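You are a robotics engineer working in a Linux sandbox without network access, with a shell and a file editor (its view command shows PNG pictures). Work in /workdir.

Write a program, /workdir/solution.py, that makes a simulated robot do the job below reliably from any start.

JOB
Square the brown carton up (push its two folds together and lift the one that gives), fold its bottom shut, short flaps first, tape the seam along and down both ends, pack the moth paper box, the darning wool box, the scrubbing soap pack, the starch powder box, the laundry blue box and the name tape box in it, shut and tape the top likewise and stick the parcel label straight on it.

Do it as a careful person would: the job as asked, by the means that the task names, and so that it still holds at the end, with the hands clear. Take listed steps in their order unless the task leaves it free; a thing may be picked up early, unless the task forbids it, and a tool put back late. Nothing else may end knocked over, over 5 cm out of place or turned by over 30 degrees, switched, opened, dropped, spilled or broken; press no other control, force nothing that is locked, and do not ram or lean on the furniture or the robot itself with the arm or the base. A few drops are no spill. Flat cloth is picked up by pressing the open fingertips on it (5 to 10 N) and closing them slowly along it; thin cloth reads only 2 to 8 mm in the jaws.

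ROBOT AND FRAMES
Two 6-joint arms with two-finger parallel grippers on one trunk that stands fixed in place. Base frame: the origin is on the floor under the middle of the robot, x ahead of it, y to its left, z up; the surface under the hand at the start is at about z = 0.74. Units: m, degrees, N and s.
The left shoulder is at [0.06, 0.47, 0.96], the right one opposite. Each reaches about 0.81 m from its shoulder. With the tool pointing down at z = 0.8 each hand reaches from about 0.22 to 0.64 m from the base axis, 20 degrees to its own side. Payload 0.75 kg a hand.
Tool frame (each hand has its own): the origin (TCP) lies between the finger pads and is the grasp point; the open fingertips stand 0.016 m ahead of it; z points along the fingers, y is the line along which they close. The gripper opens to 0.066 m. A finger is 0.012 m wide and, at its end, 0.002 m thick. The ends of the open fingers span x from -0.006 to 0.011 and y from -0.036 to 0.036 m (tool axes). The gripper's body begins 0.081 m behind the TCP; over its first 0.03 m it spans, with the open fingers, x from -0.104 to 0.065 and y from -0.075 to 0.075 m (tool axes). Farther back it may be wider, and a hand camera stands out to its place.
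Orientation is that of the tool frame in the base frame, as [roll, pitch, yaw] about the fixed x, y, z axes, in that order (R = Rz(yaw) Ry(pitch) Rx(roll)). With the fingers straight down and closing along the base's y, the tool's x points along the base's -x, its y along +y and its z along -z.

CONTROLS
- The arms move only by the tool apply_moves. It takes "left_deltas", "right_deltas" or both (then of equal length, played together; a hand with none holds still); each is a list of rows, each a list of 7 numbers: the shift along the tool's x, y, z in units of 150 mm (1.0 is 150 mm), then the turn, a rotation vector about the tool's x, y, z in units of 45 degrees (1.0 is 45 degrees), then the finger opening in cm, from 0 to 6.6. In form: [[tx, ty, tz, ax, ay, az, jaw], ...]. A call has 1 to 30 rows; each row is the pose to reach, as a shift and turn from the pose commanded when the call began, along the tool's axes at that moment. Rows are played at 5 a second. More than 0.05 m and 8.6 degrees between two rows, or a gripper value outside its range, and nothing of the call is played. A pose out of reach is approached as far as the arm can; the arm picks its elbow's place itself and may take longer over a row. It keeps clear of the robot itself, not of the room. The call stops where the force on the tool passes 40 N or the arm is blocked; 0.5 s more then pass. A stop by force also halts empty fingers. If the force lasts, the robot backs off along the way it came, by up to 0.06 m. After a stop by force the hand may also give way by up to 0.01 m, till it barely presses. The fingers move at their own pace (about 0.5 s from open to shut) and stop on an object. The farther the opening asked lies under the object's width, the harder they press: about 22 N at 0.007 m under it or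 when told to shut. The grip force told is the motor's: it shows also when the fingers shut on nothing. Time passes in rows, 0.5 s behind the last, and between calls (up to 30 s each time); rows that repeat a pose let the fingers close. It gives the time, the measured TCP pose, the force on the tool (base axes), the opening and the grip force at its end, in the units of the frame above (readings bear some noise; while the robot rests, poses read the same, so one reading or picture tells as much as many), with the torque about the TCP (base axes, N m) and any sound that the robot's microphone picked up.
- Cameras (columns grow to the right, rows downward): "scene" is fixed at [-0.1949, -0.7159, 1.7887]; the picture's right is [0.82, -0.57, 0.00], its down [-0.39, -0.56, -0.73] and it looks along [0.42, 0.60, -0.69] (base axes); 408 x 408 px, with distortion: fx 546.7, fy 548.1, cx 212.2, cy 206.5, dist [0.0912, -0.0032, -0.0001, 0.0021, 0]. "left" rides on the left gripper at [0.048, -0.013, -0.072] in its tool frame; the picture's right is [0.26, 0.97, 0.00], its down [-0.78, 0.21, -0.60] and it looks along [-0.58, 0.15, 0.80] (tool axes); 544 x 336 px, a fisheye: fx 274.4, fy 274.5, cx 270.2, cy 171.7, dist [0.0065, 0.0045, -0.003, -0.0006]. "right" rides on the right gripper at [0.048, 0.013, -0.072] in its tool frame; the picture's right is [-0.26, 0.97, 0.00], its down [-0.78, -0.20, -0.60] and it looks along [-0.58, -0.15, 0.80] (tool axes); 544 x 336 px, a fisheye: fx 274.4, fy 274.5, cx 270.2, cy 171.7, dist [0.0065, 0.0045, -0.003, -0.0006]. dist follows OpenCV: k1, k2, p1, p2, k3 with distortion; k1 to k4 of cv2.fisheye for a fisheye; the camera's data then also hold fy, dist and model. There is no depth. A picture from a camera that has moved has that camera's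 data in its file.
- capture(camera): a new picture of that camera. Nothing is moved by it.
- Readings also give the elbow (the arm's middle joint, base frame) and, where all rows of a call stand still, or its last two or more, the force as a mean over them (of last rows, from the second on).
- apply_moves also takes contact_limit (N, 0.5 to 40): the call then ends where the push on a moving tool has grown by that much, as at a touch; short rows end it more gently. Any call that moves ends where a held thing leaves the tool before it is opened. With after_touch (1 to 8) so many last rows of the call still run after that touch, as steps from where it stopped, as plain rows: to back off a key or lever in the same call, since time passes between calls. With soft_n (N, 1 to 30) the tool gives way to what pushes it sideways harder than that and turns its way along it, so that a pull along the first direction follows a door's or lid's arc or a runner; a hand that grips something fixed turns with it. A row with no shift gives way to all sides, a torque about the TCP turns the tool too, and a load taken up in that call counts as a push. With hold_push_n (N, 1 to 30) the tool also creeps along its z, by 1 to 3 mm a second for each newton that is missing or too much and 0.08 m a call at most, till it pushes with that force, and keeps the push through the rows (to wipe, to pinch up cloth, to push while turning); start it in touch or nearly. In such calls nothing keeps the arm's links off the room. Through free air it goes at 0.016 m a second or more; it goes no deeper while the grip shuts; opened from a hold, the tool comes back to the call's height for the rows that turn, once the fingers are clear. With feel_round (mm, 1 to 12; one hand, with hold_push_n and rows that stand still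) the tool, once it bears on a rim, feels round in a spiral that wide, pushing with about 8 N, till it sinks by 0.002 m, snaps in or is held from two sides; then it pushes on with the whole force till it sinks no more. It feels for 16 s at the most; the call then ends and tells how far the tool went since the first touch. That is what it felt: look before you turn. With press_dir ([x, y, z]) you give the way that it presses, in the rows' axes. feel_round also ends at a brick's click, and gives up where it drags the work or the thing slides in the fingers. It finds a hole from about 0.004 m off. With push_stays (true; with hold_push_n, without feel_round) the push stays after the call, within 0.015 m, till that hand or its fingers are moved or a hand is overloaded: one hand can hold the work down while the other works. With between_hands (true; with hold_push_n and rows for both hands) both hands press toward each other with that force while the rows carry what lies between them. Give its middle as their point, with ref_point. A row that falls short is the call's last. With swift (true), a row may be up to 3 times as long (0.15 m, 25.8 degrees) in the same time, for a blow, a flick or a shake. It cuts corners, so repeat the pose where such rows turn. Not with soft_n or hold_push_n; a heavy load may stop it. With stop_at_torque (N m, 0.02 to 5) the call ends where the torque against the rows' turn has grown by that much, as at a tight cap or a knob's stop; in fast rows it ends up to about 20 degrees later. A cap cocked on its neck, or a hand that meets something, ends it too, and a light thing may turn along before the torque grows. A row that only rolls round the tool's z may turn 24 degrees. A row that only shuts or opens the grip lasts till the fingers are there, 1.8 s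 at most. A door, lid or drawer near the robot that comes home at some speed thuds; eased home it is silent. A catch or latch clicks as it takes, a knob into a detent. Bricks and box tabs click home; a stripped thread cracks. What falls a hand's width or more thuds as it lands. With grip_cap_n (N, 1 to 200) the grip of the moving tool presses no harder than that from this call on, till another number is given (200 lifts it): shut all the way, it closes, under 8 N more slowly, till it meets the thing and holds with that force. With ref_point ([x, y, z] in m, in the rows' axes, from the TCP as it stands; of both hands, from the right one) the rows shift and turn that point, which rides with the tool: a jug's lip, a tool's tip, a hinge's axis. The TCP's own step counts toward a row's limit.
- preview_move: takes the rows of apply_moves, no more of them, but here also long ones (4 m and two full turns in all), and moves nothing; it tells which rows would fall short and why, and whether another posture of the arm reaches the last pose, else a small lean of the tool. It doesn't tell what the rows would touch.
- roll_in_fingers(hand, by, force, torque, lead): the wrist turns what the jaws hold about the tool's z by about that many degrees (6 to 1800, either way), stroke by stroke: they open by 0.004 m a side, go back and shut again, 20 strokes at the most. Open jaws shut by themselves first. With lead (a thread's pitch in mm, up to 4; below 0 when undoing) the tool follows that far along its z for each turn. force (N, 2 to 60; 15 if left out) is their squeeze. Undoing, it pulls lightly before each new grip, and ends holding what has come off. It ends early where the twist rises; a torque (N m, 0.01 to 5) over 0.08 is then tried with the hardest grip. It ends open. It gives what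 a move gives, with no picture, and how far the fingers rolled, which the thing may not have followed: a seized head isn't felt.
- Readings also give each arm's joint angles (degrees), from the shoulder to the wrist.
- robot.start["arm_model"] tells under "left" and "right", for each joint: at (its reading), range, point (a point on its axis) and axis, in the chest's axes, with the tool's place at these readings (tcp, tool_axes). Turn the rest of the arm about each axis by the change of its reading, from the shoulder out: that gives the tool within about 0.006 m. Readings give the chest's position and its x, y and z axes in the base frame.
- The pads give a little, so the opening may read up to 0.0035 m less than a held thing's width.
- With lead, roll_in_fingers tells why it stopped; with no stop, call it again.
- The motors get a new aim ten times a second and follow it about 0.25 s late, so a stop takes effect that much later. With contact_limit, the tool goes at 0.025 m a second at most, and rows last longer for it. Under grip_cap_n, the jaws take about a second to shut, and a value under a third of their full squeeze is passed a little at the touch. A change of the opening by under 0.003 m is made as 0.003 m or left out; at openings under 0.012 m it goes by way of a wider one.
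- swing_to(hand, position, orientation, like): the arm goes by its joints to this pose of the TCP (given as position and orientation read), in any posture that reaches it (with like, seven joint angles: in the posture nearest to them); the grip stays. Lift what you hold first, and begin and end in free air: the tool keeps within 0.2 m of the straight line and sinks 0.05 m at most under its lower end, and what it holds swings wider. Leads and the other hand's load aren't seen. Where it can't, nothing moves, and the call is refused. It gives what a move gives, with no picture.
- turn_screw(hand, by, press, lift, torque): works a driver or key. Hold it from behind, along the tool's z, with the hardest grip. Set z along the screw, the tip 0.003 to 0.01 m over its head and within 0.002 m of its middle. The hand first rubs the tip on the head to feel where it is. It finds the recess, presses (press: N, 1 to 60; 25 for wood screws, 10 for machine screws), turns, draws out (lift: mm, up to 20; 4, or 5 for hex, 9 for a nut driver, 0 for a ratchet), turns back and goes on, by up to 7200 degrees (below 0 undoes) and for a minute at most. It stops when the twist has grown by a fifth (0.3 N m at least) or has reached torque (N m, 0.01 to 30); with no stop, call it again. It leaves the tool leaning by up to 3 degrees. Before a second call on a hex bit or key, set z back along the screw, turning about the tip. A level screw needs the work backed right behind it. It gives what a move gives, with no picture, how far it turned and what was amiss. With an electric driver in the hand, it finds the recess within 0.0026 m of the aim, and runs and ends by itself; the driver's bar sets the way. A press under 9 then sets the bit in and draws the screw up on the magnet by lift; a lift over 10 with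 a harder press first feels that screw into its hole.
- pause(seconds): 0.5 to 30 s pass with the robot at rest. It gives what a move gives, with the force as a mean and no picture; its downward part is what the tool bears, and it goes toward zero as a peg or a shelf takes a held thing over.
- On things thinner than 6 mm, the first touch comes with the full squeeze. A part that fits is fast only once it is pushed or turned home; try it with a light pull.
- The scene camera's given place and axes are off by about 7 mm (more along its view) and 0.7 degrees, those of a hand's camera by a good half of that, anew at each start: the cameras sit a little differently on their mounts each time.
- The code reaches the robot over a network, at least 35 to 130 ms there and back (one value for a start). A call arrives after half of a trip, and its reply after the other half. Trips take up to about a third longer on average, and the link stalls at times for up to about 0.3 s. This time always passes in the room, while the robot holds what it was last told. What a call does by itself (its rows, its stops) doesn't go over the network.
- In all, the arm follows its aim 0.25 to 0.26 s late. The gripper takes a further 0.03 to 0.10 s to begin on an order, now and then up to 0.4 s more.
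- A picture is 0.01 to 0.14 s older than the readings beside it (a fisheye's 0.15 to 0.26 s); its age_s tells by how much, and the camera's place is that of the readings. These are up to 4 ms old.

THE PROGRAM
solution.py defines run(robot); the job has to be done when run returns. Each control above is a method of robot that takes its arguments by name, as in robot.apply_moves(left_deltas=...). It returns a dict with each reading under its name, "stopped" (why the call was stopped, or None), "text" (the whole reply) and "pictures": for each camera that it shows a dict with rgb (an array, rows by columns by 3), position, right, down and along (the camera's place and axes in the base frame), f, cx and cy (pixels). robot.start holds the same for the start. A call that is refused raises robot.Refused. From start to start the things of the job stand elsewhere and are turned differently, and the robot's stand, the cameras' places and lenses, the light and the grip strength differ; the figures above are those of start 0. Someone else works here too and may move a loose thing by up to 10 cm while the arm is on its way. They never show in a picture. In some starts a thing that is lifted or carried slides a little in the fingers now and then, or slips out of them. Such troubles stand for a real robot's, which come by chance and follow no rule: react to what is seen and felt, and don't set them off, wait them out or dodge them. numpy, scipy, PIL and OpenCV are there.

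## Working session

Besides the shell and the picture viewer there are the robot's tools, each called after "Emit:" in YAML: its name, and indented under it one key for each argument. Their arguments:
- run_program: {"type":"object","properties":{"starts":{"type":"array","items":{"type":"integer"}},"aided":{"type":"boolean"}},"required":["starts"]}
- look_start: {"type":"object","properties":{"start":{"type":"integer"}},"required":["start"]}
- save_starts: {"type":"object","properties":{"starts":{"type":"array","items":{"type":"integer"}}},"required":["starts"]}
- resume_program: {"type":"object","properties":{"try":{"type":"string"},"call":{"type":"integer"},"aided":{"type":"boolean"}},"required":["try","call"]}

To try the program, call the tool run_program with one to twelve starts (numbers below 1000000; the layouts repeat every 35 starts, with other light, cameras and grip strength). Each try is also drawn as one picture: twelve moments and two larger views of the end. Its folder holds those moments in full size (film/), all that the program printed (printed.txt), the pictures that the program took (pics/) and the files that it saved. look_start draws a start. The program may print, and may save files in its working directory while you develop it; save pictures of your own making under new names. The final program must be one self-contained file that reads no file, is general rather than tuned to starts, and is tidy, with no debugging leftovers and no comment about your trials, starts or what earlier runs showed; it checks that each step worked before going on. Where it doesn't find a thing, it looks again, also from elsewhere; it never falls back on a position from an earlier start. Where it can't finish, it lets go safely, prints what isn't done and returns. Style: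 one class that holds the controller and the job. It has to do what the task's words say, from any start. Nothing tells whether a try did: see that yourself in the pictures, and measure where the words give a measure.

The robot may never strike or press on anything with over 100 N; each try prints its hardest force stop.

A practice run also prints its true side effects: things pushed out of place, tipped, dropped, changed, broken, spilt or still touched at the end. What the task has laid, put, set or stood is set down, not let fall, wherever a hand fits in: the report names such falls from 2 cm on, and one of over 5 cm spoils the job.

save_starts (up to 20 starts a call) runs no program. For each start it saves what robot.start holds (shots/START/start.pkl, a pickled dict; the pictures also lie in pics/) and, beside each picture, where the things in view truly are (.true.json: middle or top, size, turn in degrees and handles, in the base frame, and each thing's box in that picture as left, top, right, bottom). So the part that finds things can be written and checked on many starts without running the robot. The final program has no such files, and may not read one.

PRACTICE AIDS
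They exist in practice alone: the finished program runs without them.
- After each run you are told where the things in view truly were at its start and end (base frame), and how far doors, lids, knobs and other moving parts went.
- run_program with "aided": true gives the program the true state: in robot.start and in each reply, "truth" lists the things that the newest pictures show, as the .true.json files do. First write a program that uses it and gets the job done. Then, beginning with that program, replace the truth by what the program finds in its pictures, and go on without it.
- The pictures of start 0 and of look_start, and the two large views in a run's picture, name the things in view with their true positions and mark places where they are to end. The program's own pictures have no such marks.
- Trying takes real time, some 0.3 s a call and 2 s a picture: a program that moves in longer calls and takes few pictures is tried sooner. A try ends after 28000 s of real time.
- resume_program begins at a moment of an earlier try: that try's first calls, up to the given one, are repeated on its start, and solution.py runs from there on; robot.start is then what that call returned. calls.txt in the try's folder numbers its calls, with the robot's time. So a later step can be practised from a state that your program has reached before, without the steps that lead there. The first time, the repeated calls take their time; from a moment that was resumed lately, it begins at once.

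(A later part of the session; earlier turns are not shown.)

```bash
cd /workdir; cat src/00_head.py src/10_arm.py src/20_camera.py src/30_models.py src/35_poses.py
```

```text
"""Square up, tape, pack, shut and label a carton with two arms."""
import itertools
import re
from collections import namedtuple
from functools import partial
from types import SimpleNamespace

import cv2
import numpy as np
from scipy.spatial.distance import cdist
from scipy.spatial.transform import Rotation

HANDS = ("left", "right")
OTHER = {"left": "right", "right": "left"}
X, Y, UP = np.eye(3)
ZERO = np.zeros(3)
TABLE, BOARD_TOP = 0.74, 1.07

# A waypoint: TCP position, tool axes, opening (cm) and wanted push (N). None keeps the last value.
Aim = namedtuple("Aim", "p R jaw push", defaults=(None, None, None, None))


class Failed(Exception):
    """A step of the job did not work."""


# ---------------------------------------------------------------- geometry

def vec(*values):
    return np.array(values, float)


def unit(v):
    return np.asarray(v, float) / np.linalg.norm(v)


def turn(axis, degrees):
    return cv2.Rodrigues(unit(axis) * np.radians(degrees))[0]


def rx(degrees):
    return turn((1, 0, 0), degrees)


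def ry(degrees):
    return turn((0, 1, 0), degrees)


def rz(degrees):
    return turn((0, 0, 1), degrees)


def rotvec(R):
    """Rotation vector in degrees."""
    return np.degrees(Rotation.from_matrix(R).as_rotvec())


def from_rotvec(degrees):
    return cv2.Rodrigues(np.radians(np.asarray(degrees, float)))[0]


def axes(z, y):
    """Tool axes with the fingers along z, closing as nearly as possible along y."""
    z = unit(z)
    y = unit(y - z * np.dot(y, z))
    return np.column_stack([np.cross(y, z), y, z])


def sind(degrees):
    return np.sin(np.radians(degrees))


def cosd(degrees):
    return np.cos(np.radians(degrees))


def wrap(degrees, period=360):
    return (degrees + period / 2) % period - period / 2


def heading(v):
    return np.degrees(np.arctan2(v[1], v[0]))


def aim(point, R, offset, jaw=None, push=None):
    """The waypoint that puts the tool's point `offset` at `point`."""
    return Aim(point - R @ np.asarray(offset, float), R, jaw, push)


def placed(path, x, y, yaw):
    """Waypoints given in the frame of a thing that stands on the table, in the base frame."""
    if not isinstance(path, Aim):
        return [placed(point, x, y, yaw) for point in path]
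    R = rz(yaw)
    return Aim(R @ path.p + (x, y, TABLE), R @ path.R, path.jaw, R @ (ZERO if path.push is None else path.push))


def raised(point, height, jaw=None):
    return point._replace(p=point.p + height * UP, jaw=point.jaw if jaw is None else jaw)


def pair(stages):
    """The two hands' paths from stages that hold a waypoint for each."""
    return [list(path) for path in zip(*stages)]


def leaning(degrees):
    """Tool axes with the fingers down and toward +x, the hand's camera on the +x side."""
    return axes(vec(sind(degrees), 0, -cosd(degrees)), -Y)


DOWN = axes(-UP, Y)


# ---------------------------------------------------------------- arm model

SIDE = {"left": -1, "right": 1}
SHOULDER = {hand: vec(0.06, -0.47 * side, 0.96) for hand, side in SIDE.items()}
UPPER_ARM, FOREARM, WRIST_TO_TCP, ELBOW_OFFSET = 0.3059, 0.3, 0.2, 11.31
REACH = 0.601
JOINT_MIN, JOINT_MAX = vec(-175, -104, 2, -175, -105, -175), vec(175, 70, 178, 175, 126, 175)
JOINT_STIFFNESS = vec(86, 290, 300, 45, 93, 20)
JOINT_FRICTION, FRICTION_PER_SAG = vec(0.28, 0.21, 0.57, 0.19, 0.2, 0.41), vec(0, 0.45, 0, 1, 0, 0)
SLACK = vec(1.5, 1.8, 1.45, 0.4, 0.2, 0.5)  # share of the friction that a small reversal has to overcome


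def links(hand, q):
    """TCP, tool axes, elbow, wrist and the six joint axes."""
    side = SIDE[hand]
    waist = rz(side * q[0])
    elbow = SHOULDER[hand] + waist @ ry(q[1] + ELBOW_OFFSET)[:, 2] * UPPER_ARM
    forearm = waist @ ry(q[1] + q[2])
    wrist = elbow + forearm[:, 2] * FOREARM
    rolled = forearm @ rz(side * q[3])
    R = rolled @ ry(q[4]) @ rz(side * q[5])
    hinges = np.array([side * UP, waist[:, 1], waist[:, 1], side * forearm[:, 2], rolled[:, 1], side * R[:, 2]])
    return wrist + R[:, 2] * WRIST_TO_TCP, R, elbow, wrist, hinges


def forward(hand, q):
    return links(hand, q)[:2]


def stretch(hand, p, R):
    """Distance from the shoulder to the wrist."""
    return np.linalg.norm(p - R[:, 2] * WRIST_TO_TCP - SHOULDER[hand])


def postures(hand, p, R):
    """Both wrist postures for a pose; a pose out of reach is drawn in."""
    side = SIDE[hand]
    w = p - R[:, 2] * WRIST_TO_TCP - SHOULDER[hand]
    d = np.clip(np.linalg.norm(w), 0.06, REACH)
    waist, dip = heading(w), np.degrees(np.arctan2(np.hypot(w[0], w[1]), w[2]))
    upper = np.degrees(np.arccos((UPPER_ARM ** 2 + d * d - FOREARM ** 2) / (2 * UPPER_ARM * d)))
    lower = np.degrees(np.arccos((FOREARM ** 2 + d * d - UPPER_ARM ** 2) / (2 * FOREARM * d)))
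    shoulder = dip - upper - ELBOW_OFFSET
    M = (rz(waist) @ ry(dip + lower)).T @ R
    bend = np.degrees(np.arccos(np.clip(M[2, 2], -1, 1)))
    roll, twist = heading(M[:, 2]), np.degrees(np.arctan2(M[2, 1], -M[2, 0]))
    return [vec(side * waist, shoulder, dip + lower - shoulder, side * wrap(roll + flip), sign * bend,
                side * wrap(twist + flip)) for sign, flip in ((1, 0), (-1, 180))]


def nearest(hand, q, p, R):
    """The joint angles for a pose that follow on from q."""
    return min((q + wrap(other - q) for other in postures(hand, p, R)), key=lambda other: np.abs(other - q).sum())


def margin(q):
    return min((q - JOINT_MIN).min(), (JOINT_MAX - q).min())


def ease(hand, start, path):
    """How well the arm follows a path from these joint angles: 1 is with ease, below 0 it cannot."""
    q, least = start, 1.0
    for a, b in zip([path[0], *path], path):
        spin = rotvec(a.R.T @ b.R)
        count = 1 + int(max(np.linalg.norm(b.p - a.p) / 0.04, np.linalg.norm(spin) / 12))
        for t in np.arange(1, count + 1) / count:
            p, R = a.p + t * (b.p - a.p), a.R @ from_rotvec(t * spin)
            q = nearest(hand, q, p, R)
            least = min(least, margin(q) / 10, (abs(q[4]) - 6) / 10, (REACH - 0.002 - stretch(hand, p, R)) / 0.02)
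    return least


def posture(hand, path):
    """The ease of a path and the joint angles to begin it with; the wrist bent forward is preferred."""
    options = []
    for q in postures(hand, path[0].p, path[0].R):
        options.append((ease(hand, q, path), q))
        if options[-1][0] > 0.8:
            break
    return max(options, key=lambda option: option[0] + 0.1 * (option[1][4] > 0))


def yielding(hand, q, force, offset=(0, 0, 0)):
    """How far the joints give, in degrees, to a force on the tool's point `offset`."""
    p, R, elbow, wrist, hinges = links(hand, q)
    levers = p + R @ np.asarray(offset, float) - np.array([SHOULDER[hand]] * 2 + [elbow] + [wrist] * 3)
    return np.degrees(np.cross(hinges, levers) @ force / JOINT_STIFFNESS)


def sag(hand, q):
    """How far the joints give, in degrees, to the arm's own weight."""
    _, R, elbow, wrist, hinges = links(hand, q)
    shoulder, z = SHOULDER[hand], R[:, 2]
    levers = np.array([UP, 0.86 * (elbow - shoulder) + 2.06 * (wrist - shoulder) + 0.25 * z,
                       1.74 * (wrist - elbow), 0.5 * z, 0.37 * z, UP])
    return np.einsum("ij,ij->i", hinges, np.cross(levers, -UP))


# Points of the hand in its tool frame: the tip of the shut fingers, one finger's outside, and the rest.
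TIP, TIP_EDGE = vec(0.0025, 0, 0.016), vec(-0.003, 0, 0.016)
FINGER = np.array([(x, y, z) for xs, y, z in (((-0.003, 0.008), 0.002, 0.016), ((-0.013, 0.015), 0.015, -0.015),
                                              ((-0.022, 0.025), 0.024, -0.04)) for x in xs])
PALM = np.array([(x, y, z) for x in (-0.034, 0.019) for y in (-0.075, 0, 0.075) for z in (-0.072, -0.105)]
                + [(x, y, z) for x, zs in ((-0.104, (-0.087, -0.13)), (0.065, (-0.065, -0.1)))
                   for y in (-0.025, 0.025) for z in zs]
                + [(x, y, z) for x in (-0.03, 0.03) for y in (-0.035, 0.035) for z in (-0.16, -0.23)])
NOTHING = np.zeros((0, 3))
READY = vec(0, -25, 110)
ASIDE = vec(0, -30, 115, 0, 85, 0)
JOINT_SWEEP = vec(1, 1, 1, 0.5, 0.5, 0.25)


def body(hand, q, jaw, held=NOTHING):
    """Points on the underside of the forearm (the first six), on the hand and on what it holds."""
    p, R, elbow, wrist, _ = links(hand, q)
    finger = FINGER + (0, jaw / 200, 0)
    return np.vstack([elbow + np.arange(6)[:, None] * (wrist - elbow) / 5 - 0.035 * UP,
                      p + np.vstack([finger, finger * (1, -1, 1), PALM, held]) @ R.T])


def clearances(hand, points, blocks):
    """How far an arm's points stay from its own shoulder and from each block."""
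    return np.array([np.linalg.norm(points[6:] - SHOULDER[hand], axis=1).min() - 0.11,
                     *(block.distances(points).min() for block in blocks)])


def merit(hand, path, blocks):
    """How well an arm follows a path among blocks: 1 is with ease, below 0 it cannot."""
    if max(stretch(hand, point.p, point.R) for point in path) > REACH:
        return -1
    least, q = posture(hand, path)
    for point in path if least > 0 else []:
        q = nearest(hand, q, point.p, point.R)
        least = min(least, clearances(hand, body(hand, q, point.jaw or 0), blocks).min() / 0.008)
    return least


def sweep(change):
    """A measure of how far a change of the joints moves the hand."""
    return np.abs(change * JOINT_SWEEP).max(axis=-1)


class Block(namedtuple("Block", "centre yaw size top")):
    """An upright block that stands for a thing or for a place."""

    @property
    def pose(self):
        return self.centre[0], self.centre[1], self.yaw

    def distances(self, points):
        cos, sin = cosd(self.yaw), sind(self.yaw)
        flat = np.abs((points[:, :2] - self.centre[:2]) @ ((cos, -sin), (sin, cos))) - np.divide(self.size, 2)
        outside = np.column_stack([flat, points[:, 2] - self.top])
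        return np.linalg.norm(np.maximum(outside, 0), axis=1) + np.minimum(outside.max(axis=1), 0)

    def footprint(self):
        along, across = np.meshgrid(*(np.linspace(-size / 2, size / 2, 2 + int(size / 0.025)) for size in self.size))
        return np.column_stack([along.ravel(), across.ravel(), 0 * along.ravel()]) @ rz(self.yaw).T + (*self.centre[:2], 0)

    def gap(self, other):
        return other.distances(self.footprint()).min()


# ---------------------------------------------------------------- hand cameras

# How far an arm may truly be from its readings: six joints (degrees), its camera's place (mm) and axes (degrees).
FAULT_SPREAD = vec(2, 0.7, 1, 4, 2.5, 3, 3, 3, 3, 0.3, 0.3, 0.3)
GRID = np.s_[2::4, 2::4]


def grown(mask, size):
    return cv2.dilate(mask.astype(np.uint8), np.ones((size, size), np.uint8)) > 0


def shrunk(mask, size):
    return ~grown(~mask, size)


def opened(mask, size):
    """The mask without its thin parts."""
    return mask & grown(shrunk(mask, size + 1), size + 3)


def hulls(mask):
    """The mask with each of its patches filled out to its convex hull."""
    filled = np.zeros(mask.shape, np.uint8)
    for contour in cv2.findContours(mask.astype(np.uint8), cv2.RETR_EXTERNAL, cv2.CHAIN_APPROX_SIMPLE)[0]:
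        hull = cv2.convexHull(contour)
        cv2.fillPoly(filled, [hull if cv2.contourArea(hull) < 3 * cv2.contourArea(contour) else contour], 1)
    return filled > 0


def colours(rgb):
    """Masks of the things' colours, and of the dark grey of the robot, which may hide them."""
    h, s, v = cv2.split(cv2.cvtColor(cv2.GaussianBlur(rgb.astype(np.float32) / 255, (3, 3), 0.7), cv2.COLOR_RGB2HSV))

    def tone(first, last, saturation, value=0.2):
        return ((h - first) % 360 < (last - first) % 360) & (s > saturation) & (v > value)

    green, white, red = tone(80, 180, 0.09), (s < 0.16) & (v > 0.62), tone(350, 14, 0.45)
    vivid = green & (s > (np.median(s[green]) if green.any() else 0.2) + 0.11)
    printed = {"green": vivid, "purple": tone(245, 300, 0.2), "blue": tone(195, 240, 0.3), "red": red,
               "yellow": tone(42, 80, 0.65) | tone(47, 80, 0.52) | tone(56, 80, 0.38), "pink": tone(315, 2, 0.17, 0.3) & ~red}
    _, panels, stats, _ = cv2.connectedComponentsWithStats(np.uint8((white | (s < 0.3) & (v > 0.7)) & ~green), connectivity=4)
    masks = {"table": green & ~vivid, "white": white & ~green, "saturation": s,
             "grey": grown(shrunk((v < 0.56) & ((s < 0.27) | (s * v < 0.09)) & ~green | (v < 0.15), 5), 5)}
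    dark = (v < 0.2) & ~tone(80, 180, 0.09, 0.13)
    for name, mask in printed.items():
        core = shrunk(mask, 3)
        touching = np.bincount(panels[grown(core, 7)], minlength=len(stats))
        own = touching > 1.2 * np.sqrt(stats[:, cv2.CC_STAT_AREA])
        masks[name] = hulls(mask | (panels > 0) & own[panels] | dark & grown(core, 11))
    masks["carton"] = opened(tone(24, 60, 0.24, 0.22) & ~masks["yellow"], 4)
    masks["grey"] |= grown(shrunk(tone(20, 75, 0.2, 0) & (v <= 0.24), 3), 3)
    return masks


def view_of(hand, q, picture):
    """A picture with its camera's place in the tool frame; q are the joint angles as they read."""
    p, R = forward(hand, q)
    camera = Rotation.from_matrix(np.column_stack([picture[key] for key in ("right", "down", "along")])).as_matrix()
    view = SimpleNamespace(hand=hand, q=q, eye=R.T @ (picture["position"] - p), mount=R.T @ camera, patches={},
                           lens=np.array([[picture["f"], 0, picture["cx"]], [0, picture["fy"], picture["cy"]], [0, 0, 1]]),
                           dist=np.asarray(picture["dist"], float), masks=colours(picture["rgb"]))
    rows, columns = np.indices(picture["rgb"].shape[:2])
    view.rays = rays(view, np.stack([columns[GRID], rows[GRID]], axis=-1))
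    return view


def place(view, fault):
    """Set the true place and axes of the view's camera."""
    p, R = forward(view.hand, view.q + fault[:6])
    view.origin, view.axes = p + R @ (view.eye + fault[6:9] / 1000), R @ from_rotvec(fault[9:]) @ view.mount
    return view


def rays(view, pixels):
    """Directions of pixels in the camera's axes."""
    flat = cv2.fisheye.undistortPoints(np.asarray(pixels, float).reshape(-1, 1, 2), view.lens, view.dist)[:, 0]
    directions = np.column_stack([flat, np.ones(len(flat))])
    return directions / np.linalg.norm(directions, axis=1, keepdims=True)


def project(view, points):
    """Pixels of points given in the base frame."""
    x, y, z = np.moveaxis((np.asarray(points) - view.origin) @ view.axes, -1, 0)
    radius = np.hypot(x, y) + 1e-12
    angle = np.minimum(np.arctan2(radius, z), 1.5)
    scale = angle * np.polyval([*view.dist[::-1], 1], angle ** 2) / radius
    return np.stack([x * scale, y * scale], axis=-1) * np.diag(view.lens)[:2] + view.lens[:2, 2]


def shows(view, colour, points):
    """How much of a colour the points show, and which of them can be seen at all."""
    column, row = np.moveaxis(np.rint(project(view, points)).astype(int), -1, 0)
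    height, width = view.masks[colour].shape
    inside = (column >= 0) & (column < width) & (row >= 0) & (row < height)
    column, row = column * inside, row * inside
< truncated lines 373-428 >
...cells, distances = patches(view, colour).cells, beyond(view, solids, view.rays)
        hidden = view.masks["grey"][GRID].ravel() & (colour != "white")
        inside.append(cells[(distances < -1.5) & ~hidden])
        around.append(cells[(distances > 1.5) & (distances < 7) & ~hidden])
    inside, around = np.concatenate(inside), np.concatenate(around)
    return inside.sum() / (len(inside) + 1) * (~around).sum() / (len(around) + 1)


def fit(views, colour, shape, starts, spread, enough=0.9):
    """The best agreement and the values for which `shape` gives it, tried from several starts."""
    best = -1, None
    for x in starts:
        for gate, scales in ((45, (24, 16, 12, 8)), (20, (8, 4, 4)), (7, (2, 2, 1, 1))):
            solids, borders = shape(x), [patches(view, colour).border for view in views]
            borders = [border[np.abs(beyond(view, solids, border)) < gate] for view, border in zip(views, borders)]

            def residuals(values):
                moved = shape(values)
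                return np.concatenate([beyond(view, moved, border) for view, border in zip(views, borders)])

            x = adjust(residuals, x, spread, scales)
        best = max(best, (agreement(views, colour, shape(x)), x), key=lambda pair: pair[0])
        if best[0] > enough:
            break
    return best


def spots(views, colour, height, count=3):
    """Where on the table the largest patches of a colour lie, taken at some height above it."""
    found = []
    for view in views:
        for area, middle in patches(view, colour).middles:
            ray = view.axes @ middle
            reach = (TABLE + height - view.origin[2]) / min(ray[2], -1e-3)
            x, y, _ = view.origin + reach * ray
            if 0.2 < x < 0.8 and abs(y) < 0.85:
                found.append((area * min(reach, 0.5) ** 2, x, y))
    return [(x, y) for _, x, y in sorted(found, reverse=True)[:count]]


MAP = np.stack(np.meshgrid(np.arange(0.1, 0.95, 0.005), np.arange(-0.9, 0.9, 0.005), [TABLE], indexing="ij"), -1)[:, :, 0]


def chart(views, colour):
    """For each cell of the table's plane, the share of the views that see a colour there."""
    hits, seen = np.sum([shows(view, colour, MAP) for view in views], axis=0)
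    return hits / np.maximum(seen, 1)


def on_map(mask, points):
    """What a mask over the map holds at these points."""
    cells = np.rint((points[:, :2] - MAP[0, 0, :2]) / 0.005).astype(int)
    inside = ((cells >= 0) & (cells < mask.shape)).all(axis=1)
    return inside & mask[tuple(cells.T * inside)]


def largest(mask):
    """The points of the map in its largest connected patch."""
    _, labels, stats, _ = cv2.connectedComponentsWithStats(mask.astype(np.uint8))
    return MAP[labels == 1 + stats[1:, cv2.CC_STAT_AREA].argmax()] if mask.any() else NOTHING


# ---------------------------------------------------------------- the things' shapes

ITEMS = {"moth paper box": ("green", (0.09, 0.054, 0.024)), "darning wool box": ("purple", (0.088, 0.05, 0.03)),
         "scrubbing soap pack": ("yellow", (0.085, 0.052, 0.034)), "starch powder box": ("pink", (0.08, 0.05, 0.038)),
         "laundry blue box": ("blue", (0.075, 0.048, 0.03)), "name tape box": ("red", (0.07, 0.042, 0.026))}
GUN, LABEL = "tape gun", "parcel label"
CUBE = np.array(list(itertools.product((0, 1), repeat=3)), float)
LONG, SHORT, HEIGHT, FLAP, CARD = 0.24, 0.17, 0.101, 0.0855, 0.0035
SHUT_HEIGHT = HEIGHT + 2 * CARD
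LABEL_SIZE, FEEDER_TOP = (0.114, 0.076), 0.075
# The carton's axes run along its long walls, from its bottom to its top, and from its front to its back wall.
# Its attitude is its turn about the first of them, starting from how it lies at first.
LYING, INVERTED, UPRIGHT = 0, -90, 90
BOTTOM, TOP = 0, 1
LONG_FLAPS, SHORT_FLAPS = np.s_[0::2], np.s_[1::2]


def cuboid(size, centre=(0, 0, 0)):
    return (CUBE - 0.5) * size + centre


def carton_plates(attitude, wall, flaps):
    """Walls and flaps of the carton about its middle; flaps holds four angles for each end."""
    long_side, short_side, axis = vec(LONG, 0, 0), SHORT * vec(cosd(wall), 0, sind(wall)), vec(0, 1, 0)
    corner, plates = -(long_side + short_side) / 2, []
    for index, side in enumerate((long_side, short_side, -long_side, -short_side)):
        along = unit(side)
        out = vec(along[2], 0, -along[0])
        plates.append(corner - axis * HEIGHT / 2 + CUBE @ [side, axis * HEIGHT, out * CARD])
        for end, angle in zip((-axis, axis), flaps[:, index]):
            hinge = corner + along * 0.004 + out * CARD / 2 + end * (HEIGHT / 2 - CARD * (index % 2))
            reach, face = end * cosd(angle) - out * sind(angle), out * cosd(angle) + end * sind(angle)
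            plates.append(hinge - face * CARD / 2 + CUBE @ [side - along * 0.008, reach * FLAP, face * CARD])
        corner = corner + side
    return np.array(plates) @ rx(attitude).T


def resting(solids):
    return solids - UP * solids[..., 2].min()


def set_down(solids, x, y, yaw):
    R = rz(yaw)
    return [corners @ R.T + (x, y, TABLE) for corners in solids]


def measure_carton(views, attitude, starts, guess):
    """The agreement, pose, wall angle and flap angles that fit the views best; only flaps that stand up are measured."""
    free = np.zeros((2, 4), bool)
    free[int(attitude == UPRIGHT)] = attitude != LYING
    free &= guess < 75
    flaps = guess.copy()

    def shape(x):
        flaps[free] = x[4:]
        return set_down(resting(carton_plates(attitude, x[3], flaps)), *x[:3])

    spread = vec(0.03, 0.03, 15, 20 if attitude == LYING else 3, *[12] * free.sum())
    score, x = fit(views, "carton", shape, [vec(*start, *guess[free]) for start in starts], spread, 0.87)
    flaps[free] = x[4:]
    return score, x[:3], x[3], flaps


# The red parts of the gun as it lies on its side, nose along x: its handle and the hub of its roll.
GUN_SHAPE = [cuboid((0.1275, 0.02, 0.03), (-0.0897, -0.0176, 0.028)),
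             np.array([(0.034 + 0.0357 * cosd(a), 0.009 + 0.0357 * sind(a), 0.053) for a in range(0, 360, 15)])]
GUN_SIZE = (0.307, 0.125, 0.058)
LABEL_SHAPE = [cuboid((*LABEL_SIZE, 0.0005), (0, 0, FEEDER_TOP))]


def forms(name):
    """A thing's colour, and its solids and size for each way in which it may rest."""
    if name == GUN:
        return "red", [(GUN_SHAPE, GUN_SIZE)]
    if name == LABEL:
        return "white", [(LABEL_SHAPE, (*LABEL_SIZE, FEEDER_TOP))]
    colour, (length, width, height) = ITEMS[name]
    return colour, [([resting(cuboid(size))], size) for size in ((length, width, height), (length, height, width))]


def in_plain_sight(view, colour, solids):
    """Whether each of the solids is near and shows most of itself."""
    for corners in solids:
        middle = corners.mean(axis=0)
        inner = middle + np.multiply.outer((0.3, 0.7), corners - middle)
        if np.linalg.norm(middle - view.origin) > 0.55 or shows(view, colour, inner)[0].mean() < 0.6:
            return False
    return True


def recognise(views, name, expected=None):
    """The block of a thing that the views show, or None."""
    colour, options = forms(name)
    best = 0.7, None
    for solids, size in options:
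        starts = [vec(*expected.pose)] if expected else []
        starts += [vec(x, y, yaw) for x, y in spots(views, colour, 0.7 * size[2], 3 + len(views) // 2)
                   for yaw in range(0, 360 if name == GUN else 180, 45)]
        score, x = fit(views, colour, lambda x: set_down(solids, *x), starts, vec(0.03, 0.03, 30))
        if score > best[0] and any(in_plain_sight(view, colour, set_down(solids, *x)) for view in views):
            near = expected.yaw if expected and name in ITEMS else 0
            yaw = near + wrap(x[2] - near, 360 if name == GUN else 180)
            best = score, Block(vec(*x[:2], TABLE), yaw, size[:2], TABLE + size[2])
        if best[0] > 0.85:
            break
    return best[1]


# ---------------------------------------------------------------- the hands' poses at the things
# All are in the frame of the thing: on the table under its middle, x along its length. Those at the carton
# are for the left hand at its -x end; turned by 180 degrees they serve the right hand.

def fold_aims(yaw, left, right, leans=(0, 0), push=ZERO):
    """The shut fingertips at these points of the base frame, at the two folds of the flat carton."""
    return (aim(left, rz(yaw) @ leaning(18 + leans[0]) @ rz(180), TIP_EDGE, 0, 0.85 * push),
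            aim(right, rz(yaw + 180) @ leaning(22 + leans[1]) @ rz(180), TIP_EDGE, 0, -push))


def fork_aim(wall, force):
    """The right hand's open fingers astride the right fold; the frame lies at the left fold."""
    lean, jaw = np.interp(wall, (90, 135), (38, 24)), 0.03
    corner = vec(LONG + 2 * CARD * sind(wall) + SHORT * cosd(wall), 0, 2 * CARD + SHORT * sind(wall))
    tips = corner - jaw / 2 * vec(cosd(lean) + 2 * sind(lean) / np.tan(np.radians(max(wall, 90 - lean))), 0, sind(lean))
    push = vec(np.interp(wall, (60, 90), (4, 2)), 0, np.interp(wall, (60, 90), (1.5, 8)))
    return aim(tips, rz(180) @ leaning(lean) @ rz(-90), TIP, 100 * jaw, -force * push)


def squeeze_aim(hand, attitude, roll, hold, height, gap=0.0, force=0.0):
    """Open fingers on a short wall; `hold` is their place on it in the carton's axes."""
    side = rz(180 * HANDS.index(hand))
    tilt = np.interp(attitude, (INVERTED, LYING, UPRIGHT), (10, 0, 17))
    point = rx(attitude) @ hold + height * UP - side @ X * (LONG / 2 + CARD + gap)
    return aim(point, rx(attitude + roll) @ side @ ry(tilt) @ axes(X, Y), TIP, 4.5, side @ X * force)


def short_flap_aim(hinge, angle, radius=0.06, force=0.0):
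    """The shut fingertips on the outside of a short flap."""
    outside = vec(-cosd(angle), 0, sind(angle))
    point = vec(0.0015 - LONG / 2, 0, hinge) + radius * vec(sind(angle), 0, cosd(angle)) + 0.004 * outside
    return aim(point, leaning(np.interp(angle, (120, 150), (20, 3))), TIP, 0, -outside * force)


def holding_aim(hinge, angle, force=0.0):
    """The same beside the seam, with the hand beyond the carton's end, where a long flap can pass it."""
    point = short_flap_aim(hinge, angle, 0.045, force)
    return aim(point.p + point.R @ TIP + 0.035 * Y, leaning(55), TIP, 0, point.push)


def long_flap_aim(hinge, angle, side, force=0.0, gap=0.0, skew=0.0):
    """The shut fingers on the far long flap, outside it (side 1) or inside (-1).

    Their flank bears on its edge while it is steep, their tips on its face after that. Where it leans
    outward, the hand is skewed to reach round it."""
    along, face = vec(0, -sind(angle), cosd(angle)), side * vec(0, cosd(angle), sind(angle))
    twist = rz(np.interp(angle, (-30, 0), (skew, 0)))
    on_edge = FLAP * along + twist @ (0.02 * (X - UP)) + side * (0.016 + gap) * Y
    on_face = 0.06 * along + 0.003 * face
    point = vec(0, SHORT / 2 - 0.0015, hinge) + on_edge + np.clip((side * angle - 35) / 45, 0, 1) * (on_face - on_edge)
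    return aim(point, twist @ leaning(45), TIP, 0, -force * vec(0, 0.6 * face[1], max(face[2], 0.3)))


def couple_aims(azimuth, distance, lever, height):
    """Two fingertips on opposite walls, off their middles; the left one's wall faces `azimuth`."""
    point = rz(azimuth) @ vec(distance, lever, 0)
    return [aim(side * point + height * UP, axes(vec(0, -side, -1), side * X), TIP, 0) for side in (1, -1)]


# Held by its handle, the gun sinks nose down till the handle lies on the camera's housing.
GUN_GRIP, GUN_DROOP = Aim(vec(-0.055, -0.0175, 0.026), DOWN, 5.0), 41
GUN_IN_TOOL = ry(GUN_DROOP) @ DOWN
GUN_ROLLER = GUN_IN_TOOL @ vec(0.201, -0.0335, 0)


def roller_aim(x, z, slope, push=ZERO):
    """The gun's roller on the line of the seam; it travels toward -x, the handle `slope` degrees up from there."""
    nose, flank = vec(cosd(slope), 0, -sind(slope)), vec(sind(slope), 0, cosd(slope))
    return aim(vec(x, 0, z), np.column_stack([nose, flank, np.cross(nose, flank)]) @ GUN_IN_TOOL.T, GUN_ROLLER, 0, push)


def gun_way_down(pose):
    """The gun's nose is set down first, and its handle is lowered about it."""
    arc = [Aim(GUN_GRIP.p + 0.2 * vec(1 - cosd(angle), 0, sind(angle)), DOWN, 0) for angle in (GUN_DROOP, 30, 20, 10, 0)]
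    return placed([raised(arc[0], 0.07), raised(arc[0], 0.02), *arc], *pose)


def item_grip(block, lean, offset=0.0, flip=0):
    """Fingers across an item, `offset` along it and leaning toward its -x end, or the other way round."""
    depth = min(0.02, block.top - TABLE - 0.009)
    point = aim(vec(offset, 0, block.top - TABLE - depth), ry(-lean) @ DOWN, TIP)
    return Aim(rz(flip) @ point.p, rz(flip) @ point.R, min(6.6, 100 * block.size[1] + 2.2))


def rake_way(block, side, lean, pull):
    """The open fingers hook behind one long side of an item and pull it."""
    R = rz(90 * side) @ leaning(lean) @ rz(180)
    top, jaw = block.top - TABLE, 100 * block.size[0] - 3.5
    behind = block.size[1] / 2 + 0.01 + 0.012 * np.tan(np.radians(lean + 12))
    return placed([aim(vec(0, side * y, top + z), R, TIP, jaw) for y, z in (
        (0, 0.08), (behind, 0.02), (behind, -0.009), (behind - 0.008 - pull, -0.009), (behind - pull, 0.06))], *block.pose)


def label_way_off(skew, pitch, roll):
    """Fingers above and below the label's free end, at its middle or, skewed, at a corner, and the way off the feeder."""
    pinch = aim(vec(-0.045, -0.0006 * skew, FEEDER_TOP), rz(skew) @ ry(pitch) @ axes(X, roll * UP), TIP, 2.4 / cosd(pitch - 20))
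    return [pinch._replace(p=pinch.p + by) for by in (-0.035 * rz(skew) @ X, ZERO, vec(-0.03, 0, 0.01), vec(-0.03, 0, 0.08))]


def label_way_down(skew, roll):
    """The label's hanging end meets the carton's top first, and the rest is lowered about it."""
    R = ry(22 + abs(skew) / 5) @ rz(skew) @ axes(X, roll * UP)
    return [aim(vec(0.057 - 0.102 * cosd(angle), -0.0006 * skew, SHUT_HEIGHT + 0.102 * sind(angle) + up), R, TIP, 0)
            for angle, up in ((36, 0.04), (36, 0.005), (30, 0), (20, 0), (10, 0), (4, 0))]


# The items' places in the carton, in the order of the job: along it, across it, and the height of what lies below.
# The flat ones lie at the left end, so that the short flap there can be bent far down.
SLOTS = dict(zip(ITEMS, ((-0.05, -0.04, 0), (0.05, -0.04, 0), (0.05, 0.04, 0),
                         (0.053, -0.043, 0.03), (0.053, 0.043, 0.034), (-0.05, 0.04, 0))))


def packing_grip(hand, name, block, flip):
    """The grip that keeps a hand clear of the carton's ends and of the items in it."""
    along = -SIDE[hand] * SLOTS[name][0]
    if along > 0 and name == list(ITEMS)[-1]:
        grip = item_grip(block, 4, -0.01, flip)
        return grip._replace(R=grip.R @ rz(180))
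    return item_grip(block, 15 + 140 * along, -0.4 * along, flip)


def way_in(grip, pose):
    """The way to a grip, from where the hand's camera sees the thing."""
    back = 0.02 * grip.R[:, 0] - 0.09 * grip.R[:, 2]
    return placed([grip._replace(p=grip.p + (*back[:2], 0.09)), raised(grip, 0.035), grip], *pose)
```

```bash
cd /workdir; sed -n 92,160p src/20_camera.py; cat src/40_control.py
```

```text
def shows(view, colour, points):
    """How much of a colour the points show, and which of them can be seen at all."""
    column, row = np.moveaxis(np.rint(project(view, points)).astype(int), -1, 0)
    height, width = view.masks[colour].shape
    inside = (column >= 0) & (column < width) & (row >= 0) & (row < height)
    column, row = column * inside, row * inside
    return inside * view.masks[colour][row, column], inside & ~view.masks["grey"][row, column]


def patches(view, colour):
    """A colour's patches: their areas and middles, the grid cells they fill and the rays along their borders.

    Borders are left out where the robot or the picture's edge cuts a patch off."""
    if colour not in view.patches:
        mask = shrunk(grown(view.masks[colour], 3), 3).astype(np.uint8)
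        cut = np.pad(grown(view.masks["grey"] & (colour != "white"), 7)[3:-3, 3:-3], 3, constant_values=True)
        found, filled = SimpleNamespace(middles=[], border=NOTHING), np.zeros_like(mask)
        hollow = colour == "carton"
        for contour in cv2.findContours(mask, cv2.RETR_LIST if hollow else cv2.RETR_EXTERNAL, cv2.CHAIN_APPROX_NONE)[0]:
            area, contour = cv2.contourArea(contour), contour[:, 0]
            if area > (600 if hollow else 50):
                along = np.roll(contour, -2, axis=0) - np.roll(contour, 2, axis=0)
                outward = along[:, ::-1] * (-1, 1) / (np.linalg.norm(along, axis=1, keepdims=True) + 1e-9)
                border = rays(view, contour + 0.45 * outward)
                found.middles.append((area, unit(border.mean(axis=0))))
                found.border = np.vstack([found.border, border[~cut[contour[:, 1], contour[:, 0]]][::2]])
                cv2.drawContours(filled, [contour], 0, 1, cv2.FILLED)
        found.cells = (filled & mask if hollow else filled)[GRID].ravel() > 0
        view.patches[colour] = found
    return view.patches[colour]


def beyond(view, solids, directions):
    """How many pixels the rays pass outside the silhouette of some convex solids; negative inside."""
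    distances = []
    for corners in solids:
        corners = (corners - view.origin) @ view.axes
        middle = unit(corners.mean(axis=0))
        flat = corners[:, :2] - np.outer(corners @ middle, middle[:2])
        hull = corners[cv2.convexHull(np.float32(flat / np.maximum(corners @ middle, 1e-3)[:, None]), returnPoints=False)[:, 0]]
        planes = np.cross(hull, np.roll(hull, -1, axis=0))
        planes /= np.linalg.norm(planes, axis=1, keepdims=True) * -np.sign(planes.sum(axis=0) @ middle) + 1e-15
        distances.append((directions @ planes.T).max(axis=1))
    return np.min(distances, axis=0) * view.lens[0, 0]


def adjust(residuals, start, spread, scales):
    """Robust least squares on pixel residuals, held near `start` by the given spreads."""
    x = np.array(start, float)
    for scale in scales:
        now = residuals(x)
        slopes = np.column_stack([(residuals(x + step) - now) / 0.01 for step in np.diag(0.01 * spread)])
        weighted = slopes.T * (0.1 / scale ** 2 / (1 + (now / (2 * scale)) ** 2) ** 2)
        x -= spread * np.linalg.solve(weighted @ slopes + np.eye(len(x)), weighted @ now + (x - start) / spread)
    return x


def agreement(views, colour, solids):
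    """From 0 to 1: how well a colour fills the silhouette of the solids, and no more."""
    inside, around = [], []
    for view in views:
        cells, distances = patches(view, colour).cells, beyond(view, solids, view.rays)
        hidden = view.masks["grey"][GRID].ravel() & (colour != "white")
        inside.append(cells[(distances < -1.5) & ~hidden])
        around.append(cells[(distances > 1.5) & (distances < 7) & ~hidden])
    inside, around = np.concatenate(inside), np.concatenate(around)
    return inside.sum() / (len(inside) + 1) * (~around).sum() / (len(around) + 1)




class Packer:
    """The controller of both arms and the steps of the job."""

    def __init__(self, robot):
        self.robot = robot
        self.now = robot.start
        self.arm = {hand: SimpleNamespace(jaw=6.6, load=None, held=NOTHING, put_back=None, fault=np.zeros(12)) for hand in HANDS}
        self.blocks = {"table": Block(vec(0.6, 0), 0, (3, 3), TABLE + 0.08),
                       "stand": Block(vec(-0.2, 0), 0, (0.74, 1.4), TABLE + 0.09),
                       "board": Block(vec(0.85, 0), 0, (0.4, 1.0), BOARD_TOP)}
        self.carton = SimpleNamespace(pose=None, attitude=LYING, wall=2.0, flaps=np.zeros((2, 4)), seen=np.zeros((2, 4)))
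        self.free = self.bench = self.gun_home = None
        self.cameras, self.heard, self.stranded = {}, [], set()
        for hand in HANDS:
            self.rest(hand)
            if hand in self.now.get("pictures", {}):
                view = view_of(hand, self.reading(hand), self.now["pictures"][hand])
                self.cameras[hand] = view.eye, view.mount

    # ------------------------------------------------------------ motion

    def call(self, name, **arguments):
        reply = getattr(self.robot, name)(**arguments)
        if "left_position" in reply:
            self.now = reply
        self.heard += re.findall(r"heard: (.*)", reply["text"])
        return reply

    def reading(self, hand):
        """The joint angles as they read; the tool's pose tells them more finely."""
        q = np.delete(vec(*self.now[hand + "_joint angles"]), 2)
        R = Rotation.from_euler("xyz", self.now[hand + "_orientation"], degrees=True).as_matrix()
        return nearest(hand, q, vec(*self.now[hand + "_position"]), R) if abs(q[4]) > 8 else q

    def joints(self, hand):
        return self.reading(hand) + self.arm[hand].fault[:6]

    def pose(self, hand):
        return forward(hand, self.joints(hand))

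    def point(self, hand, offset):
        p, R = self.pose(hand)
        return p + R @ np.asarray(offset, float)

    def width(self, hand):
        return self.now[hand + "_width"]

    def rest(self, hand):
        """Take the place where the arm has come to rest as its goal."""
        arm = self.arm[hand]
        arm.p, arm.R = self.pose(hand)
        arm.q, arm.push, arm.way, arm.trim = self.joints(hand), ZERO, np.zeros(6), np.zeros(6)
        arm.command = self.lead(hand, arm.q, arm.way, arm.push)

    def lead(self, hand, q, way, push):
        """The pose to command so that the soft joints come to rest at q and press with `push`."""
        arm = self.arm[hand]
        give = sag(hand, q)
        if arm.load is not None:
            give = give + yielding(hand, q, -UP * arm.load[0], arm.load[1])
        friction = JOINT_FRICTION + FRICTION_PER_SAG * np.abs(give)
        return forward(hand, q - arm.fault[:6] - give + way * friction + yielding(hand, q, push) + arm.trim)

    def play(self, tracks, **options):
        """Play rows of (joint angles, opening, push) for one or both hands; tells why they were stopped."""
        commands, origins = {hand: [] for hand in tracks}, []
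        for index, rows in enumerate(zip(*tracks.values())):
            last = {hand: (commands[hand] or [self.arm[hand].command])[-1] for hand in tracks}
            goal = {}
            for hand, (q, jaw, push) in zip(tracks, rows):
                arm = self.arm[hand]
                arm.way = np.clip(arm.way + np.clip(2 * (q - arm.q) / 0.3, -2, 2), -1, 1)
                arm.q, arm.jaw, arm.push = q, jaw, push
                goal[hand] = self.lead(hand, q, arm.way, push)
            spin = {hand: rotvec(last[hand][1].T @ goal[hand][1]) for hand in tracks}
            count = max(1 + int(max(np.linalg.norm(goal[hand][0] - last[hand][0]) / 0.049,
                                    np.linalg.norm(spin[hand]) / 8.4)) for hand in tracks)
            origins += [index] * count
            for hand in tracks:
                p, R = last[hand][:2]
                commands[hand] += [(p + t * (goal[hand][0] - p), R @ from_rotvec(t * spin[hand]), self.arm[hand].jaw)
                                   for t in np.arange(1, count + 1) / count]
        for first in range(0, len(origins), 30):
            rows = {}
            for hand in tracks:
                arm, part = self.arm[hand], commands[hand][first:first + 30]
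                p, R = arm.command
                rows[hand + "_deltas"] = [[*map(float, R.T @ (there - p) / 0.15),
                                           *map(float, rotvec(R.T @ turned) / 45), float(jaw)]
                                          for there, turned, jaw in part]
                arm.command = part[-1][:2]
                arm.p, arm.R = forward(hand, arm.q)
            reply = self.call("apply_moves", **rows, **options)
            stopped = reply["stopped"] or ("out of reach" in reply["text"] and "out of reach")
            if stopped:
                done = origins[first + int(re.search(r"row (\d+)", reply["text"] + " row 1")[1]) - 1]
                return self.resume({hand: track[max(done, 1):] for hand, track in tracks.items()}, stopped, options)
        return None

    def resume(self, tracks, stopped, options):
        """A stop halts both arms. The rest of the rows is played if empty fingers only lost touch with a thing."""
        goals = {hand: (arm.q, arm.jaw, arm.push) for hand, arm in self.arm.items() if hand not in tracks}
        for hand in HANDS:
            self.rest(hand)
        for hand, goal in goals.items():
            if goal[2].any():
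                self.play({hand: [goal]})
        if "held thing" in stopped and not any(len(arm.held) for arm in self.arm.values()):
            return self.play(tracks, **options)
        if "passed its limit" in stopped:
            raise Failed("a hand ran into something")
        return stopped

    def move(self, left=None, right=None, step=0.03, swivel=5.5, **options):
        """Move one or both hands in straight lines through a waypoint each, or through lists of equal length."""
        paths = {hand: [path] if isinstance(path, Aim) else path
                 for hand, path in zip(HANDS, (left, right)) if path is not None}
        tracks = {hand: [] for hand in paths}
        last = {hand: Aim(arm.p, arm.R, arm.jaw, arm.push) for hand, arm in self.arm.items() if hand in paths}
        for aims in zip(*paths.values()):
            goal = {hand: Aim(*(old if new is None else new for old, new in zip(last[hand], target)))
                    for hand, target in zip(paths, aims)}
            spin = {hand: rotvec(last[hand].R.T @ goal[hand].R) for hand in paths}
            count = max(1, *(int(np.ceil(max(np.linalg.norm(goal[hand].p - last[hand].p) / step,
                                             np.linalg.norm(spin[hand]) / swivel,
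                                             np.linalg.norm(goal[hand].push - last[hand].push) / 3) - 1e-6))
                             for hand in paths))
            for hand, track in tracks.items():
                a, b = last[hand], goal[hand]
                for t in np.arange(1, count + 1) / count:
                    q = nearest(hand, track[-1][0] if track else self.arm[hand].q,
                                a.p + t * (b.p - a.p), a.R @ from_rotvec(t * spin[hand]))
                    track.append((q, b.jaw, a.push + t * (b.push - a.push)))
            last = goal
        return self.play(tracks, **options)

    def go(self, hand, path, **options):
        return self.move(**{hand: path}, **options)

    def shift(self, hand, by, jaw=None, push=None, **options):
        return self.go(hand, Aim(self.arm[hand].p + by, None, jaw, push), **options)

    def room(self, hand, q):
        """How far an arm and what it holds stay from the other arm, from its own shoulder and from each block."""
        arm, other = self.arm[hand], self.arm[OTHER[hand]]
        points, others = body(hand, q, arm.jaw, arm.held), body(OTHER[hand], other.q, other.jaw, other.held)
        return np.append(cdist(points, others).min() - 0.04, clearances(hand, points, self.blocks.values()))

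    def route(self, hand, goal):
        """What a way through free air lacks in room, and its corners in joint angles."""
        arm, ways = self.arm[hand], []

        def bent(q, like):
            return vec(*q[:4], arm.fault[4] + np.copysign(20.5, like[4]), q[5])

        start = arm.q if abs(arm.q[4]) > 12 else bent(arm.q, goal)
        for lifts in itertools.product((0, 12, 25, 40), repeat=2):
            first, last = (q - vec(0, np.clip(q[1] + 95, 0, lift), 0, 0, 0, 0) for q, lift in zip((start, goal), lifts))
            if start[4] * goal[4] > 0:
                ways.append([start, first, last, goal])
            for station in (first[:3], last[:3], READY):
                before, after = (np.concatenate([station, q[3:]]) for q in (start, goal))
                if start[4] * goal[4] > 0:
                    ways.append([start, first, before, after, last, goal])
                    continue
                for q in (before, after):  # the wrist is stretched in a step of its own
                    ways.append([start, first, before, bent(q, start), bent(q, goal), after, last, goal])
        wanted = np.minimum(0.03, np.minimum(self.room(hand, start), self.room(hand, goal)) - 0.004)
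        best = np.inf, None
        for way in sorted(ways, key=lambda way: sweep(np.diff(way, axis=0)).sum()):
            lack = 0
            for q in (q for a, b in zip(way, way[1:]) for q in np.linspace(a, b, 2 + int(sweep(b - a) / 4))[1:]):
                lack = max(lack, (wanted - self.room(hand, q)).max())
                if lack >= best[0]:
                    break
            best = min(best, (lack, [arm.q, *way]), key=lambda pair: pair[0])
            if lack <= 0:
                break
        return best

    def travel(self, left=None, right=None):
        """Go through free air to given joint angles or to the start of a path. An idle hand makes way."""
        for hand, target in zip(HANDS, (left, right)):
            if target is None:
                continue
            arm, other = self.arm[hand], self.arm[OTHER[hand]]
            if not isinstance(target, np.ndarray):
                arm.jaw = arm.jaw if target[0].jaw is None else target[0].jaw
                easy, target = posture(hand, target)
                if easy < -0.7:
                    raise Failed(f"the {hand} hand does not reach")
            idle = not other.push.any() and not len(other.held) and (hand == "left" or left is None)
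            lack, way = self.route(hand, target)
            if idle and target is not ASIDE and (lack > 0.01 or self.room(hand, target)[0] < 0.03):
                self.withdraw(OTHER[hand])
                way = self.route(hand, target)[1]
            stopped = self.follow(hand, way)
            for _ in range(2):
                if stopped == "out of reach":
                    stopped = self.follow(hand, self.route(hand, target)[1])
            if stopped:
                raise Failed(f"the {hand} arm was held up on its way: {stopped}")

    def follow(self, hand, way):
        """Go straight from corner to corner in joint angles; no row falls where the wrist is stretched."""
        arm, track = self.arm[hand], []
        for a, b in zip(way, way[1:]):
            poses = [forward(hand, q) for q in np.linspace(a, b, 13)]
            pace = max(max(np.linalg.norm(end[0] - begin[0]) / 0.044, np.linalg.norm(rotvec(begin[1].T @ end[1])) / 7.5)
                       for begin, end in zip(poses, poses[1:]))
            count = int(np.ceil(max(12 * pace, np.abs(b - a).max() / 8) - 1e-6))
            track += list(np.linspace(a, b, 1 + (5 if a[4] * b[4] < 0 else count)))[1:]
        arm.trim = np.zeros(6)
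        stopped = self.play({hand: [(q, arm.jaw, ZERO) for q in track + [way[-1]] * 2]})
        arm.command = self.lead(hand, self.joints(hand), arm.way, ZERO)
        return stopped

    def withdraw(self, hand):
        if sweep(self.arm[hand].q - ASIDE) > 5:
            self.travel(**{hand: ASIDE})

    def settle(self, *hands, tolerance=0.0012, tries=2):
        """Take out what the joints lack of their goal."""
        for _ in range(tries):
            tracks = {}
            for hand in hands:
                arm = self.arm[hand]
                if np.linalg.norm(arm.p - self.pose(hand)[0]) > tolerance:
                    lack = arm.q - self.joints(hand)
                    lack[np.abs(lack) < 0.08] = 0
                    arm.way = np.clip(arm.way + SLACK * np.sign(lack), -1, 1)
                    arm.trim = np.clip(arm.trim + 0.8 * lack, -3, 3)
                    tracks[hand] = [(arm.q, arm.jaw, arm.push)] * 2
            if not tracks:
                return
            self.play(tracks)

    def grip(self, hand, jaw, rows=4, **options):
        return self.go(hand, [Aim(jaw=jaw)] * rows, **options)

    def touch(self, hand, by, limit=5):
        """Move until the tool meets something; tells whether it did."""
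        return bool(self.shift(hand, by, step=0.004, contact_limit=limit))
```

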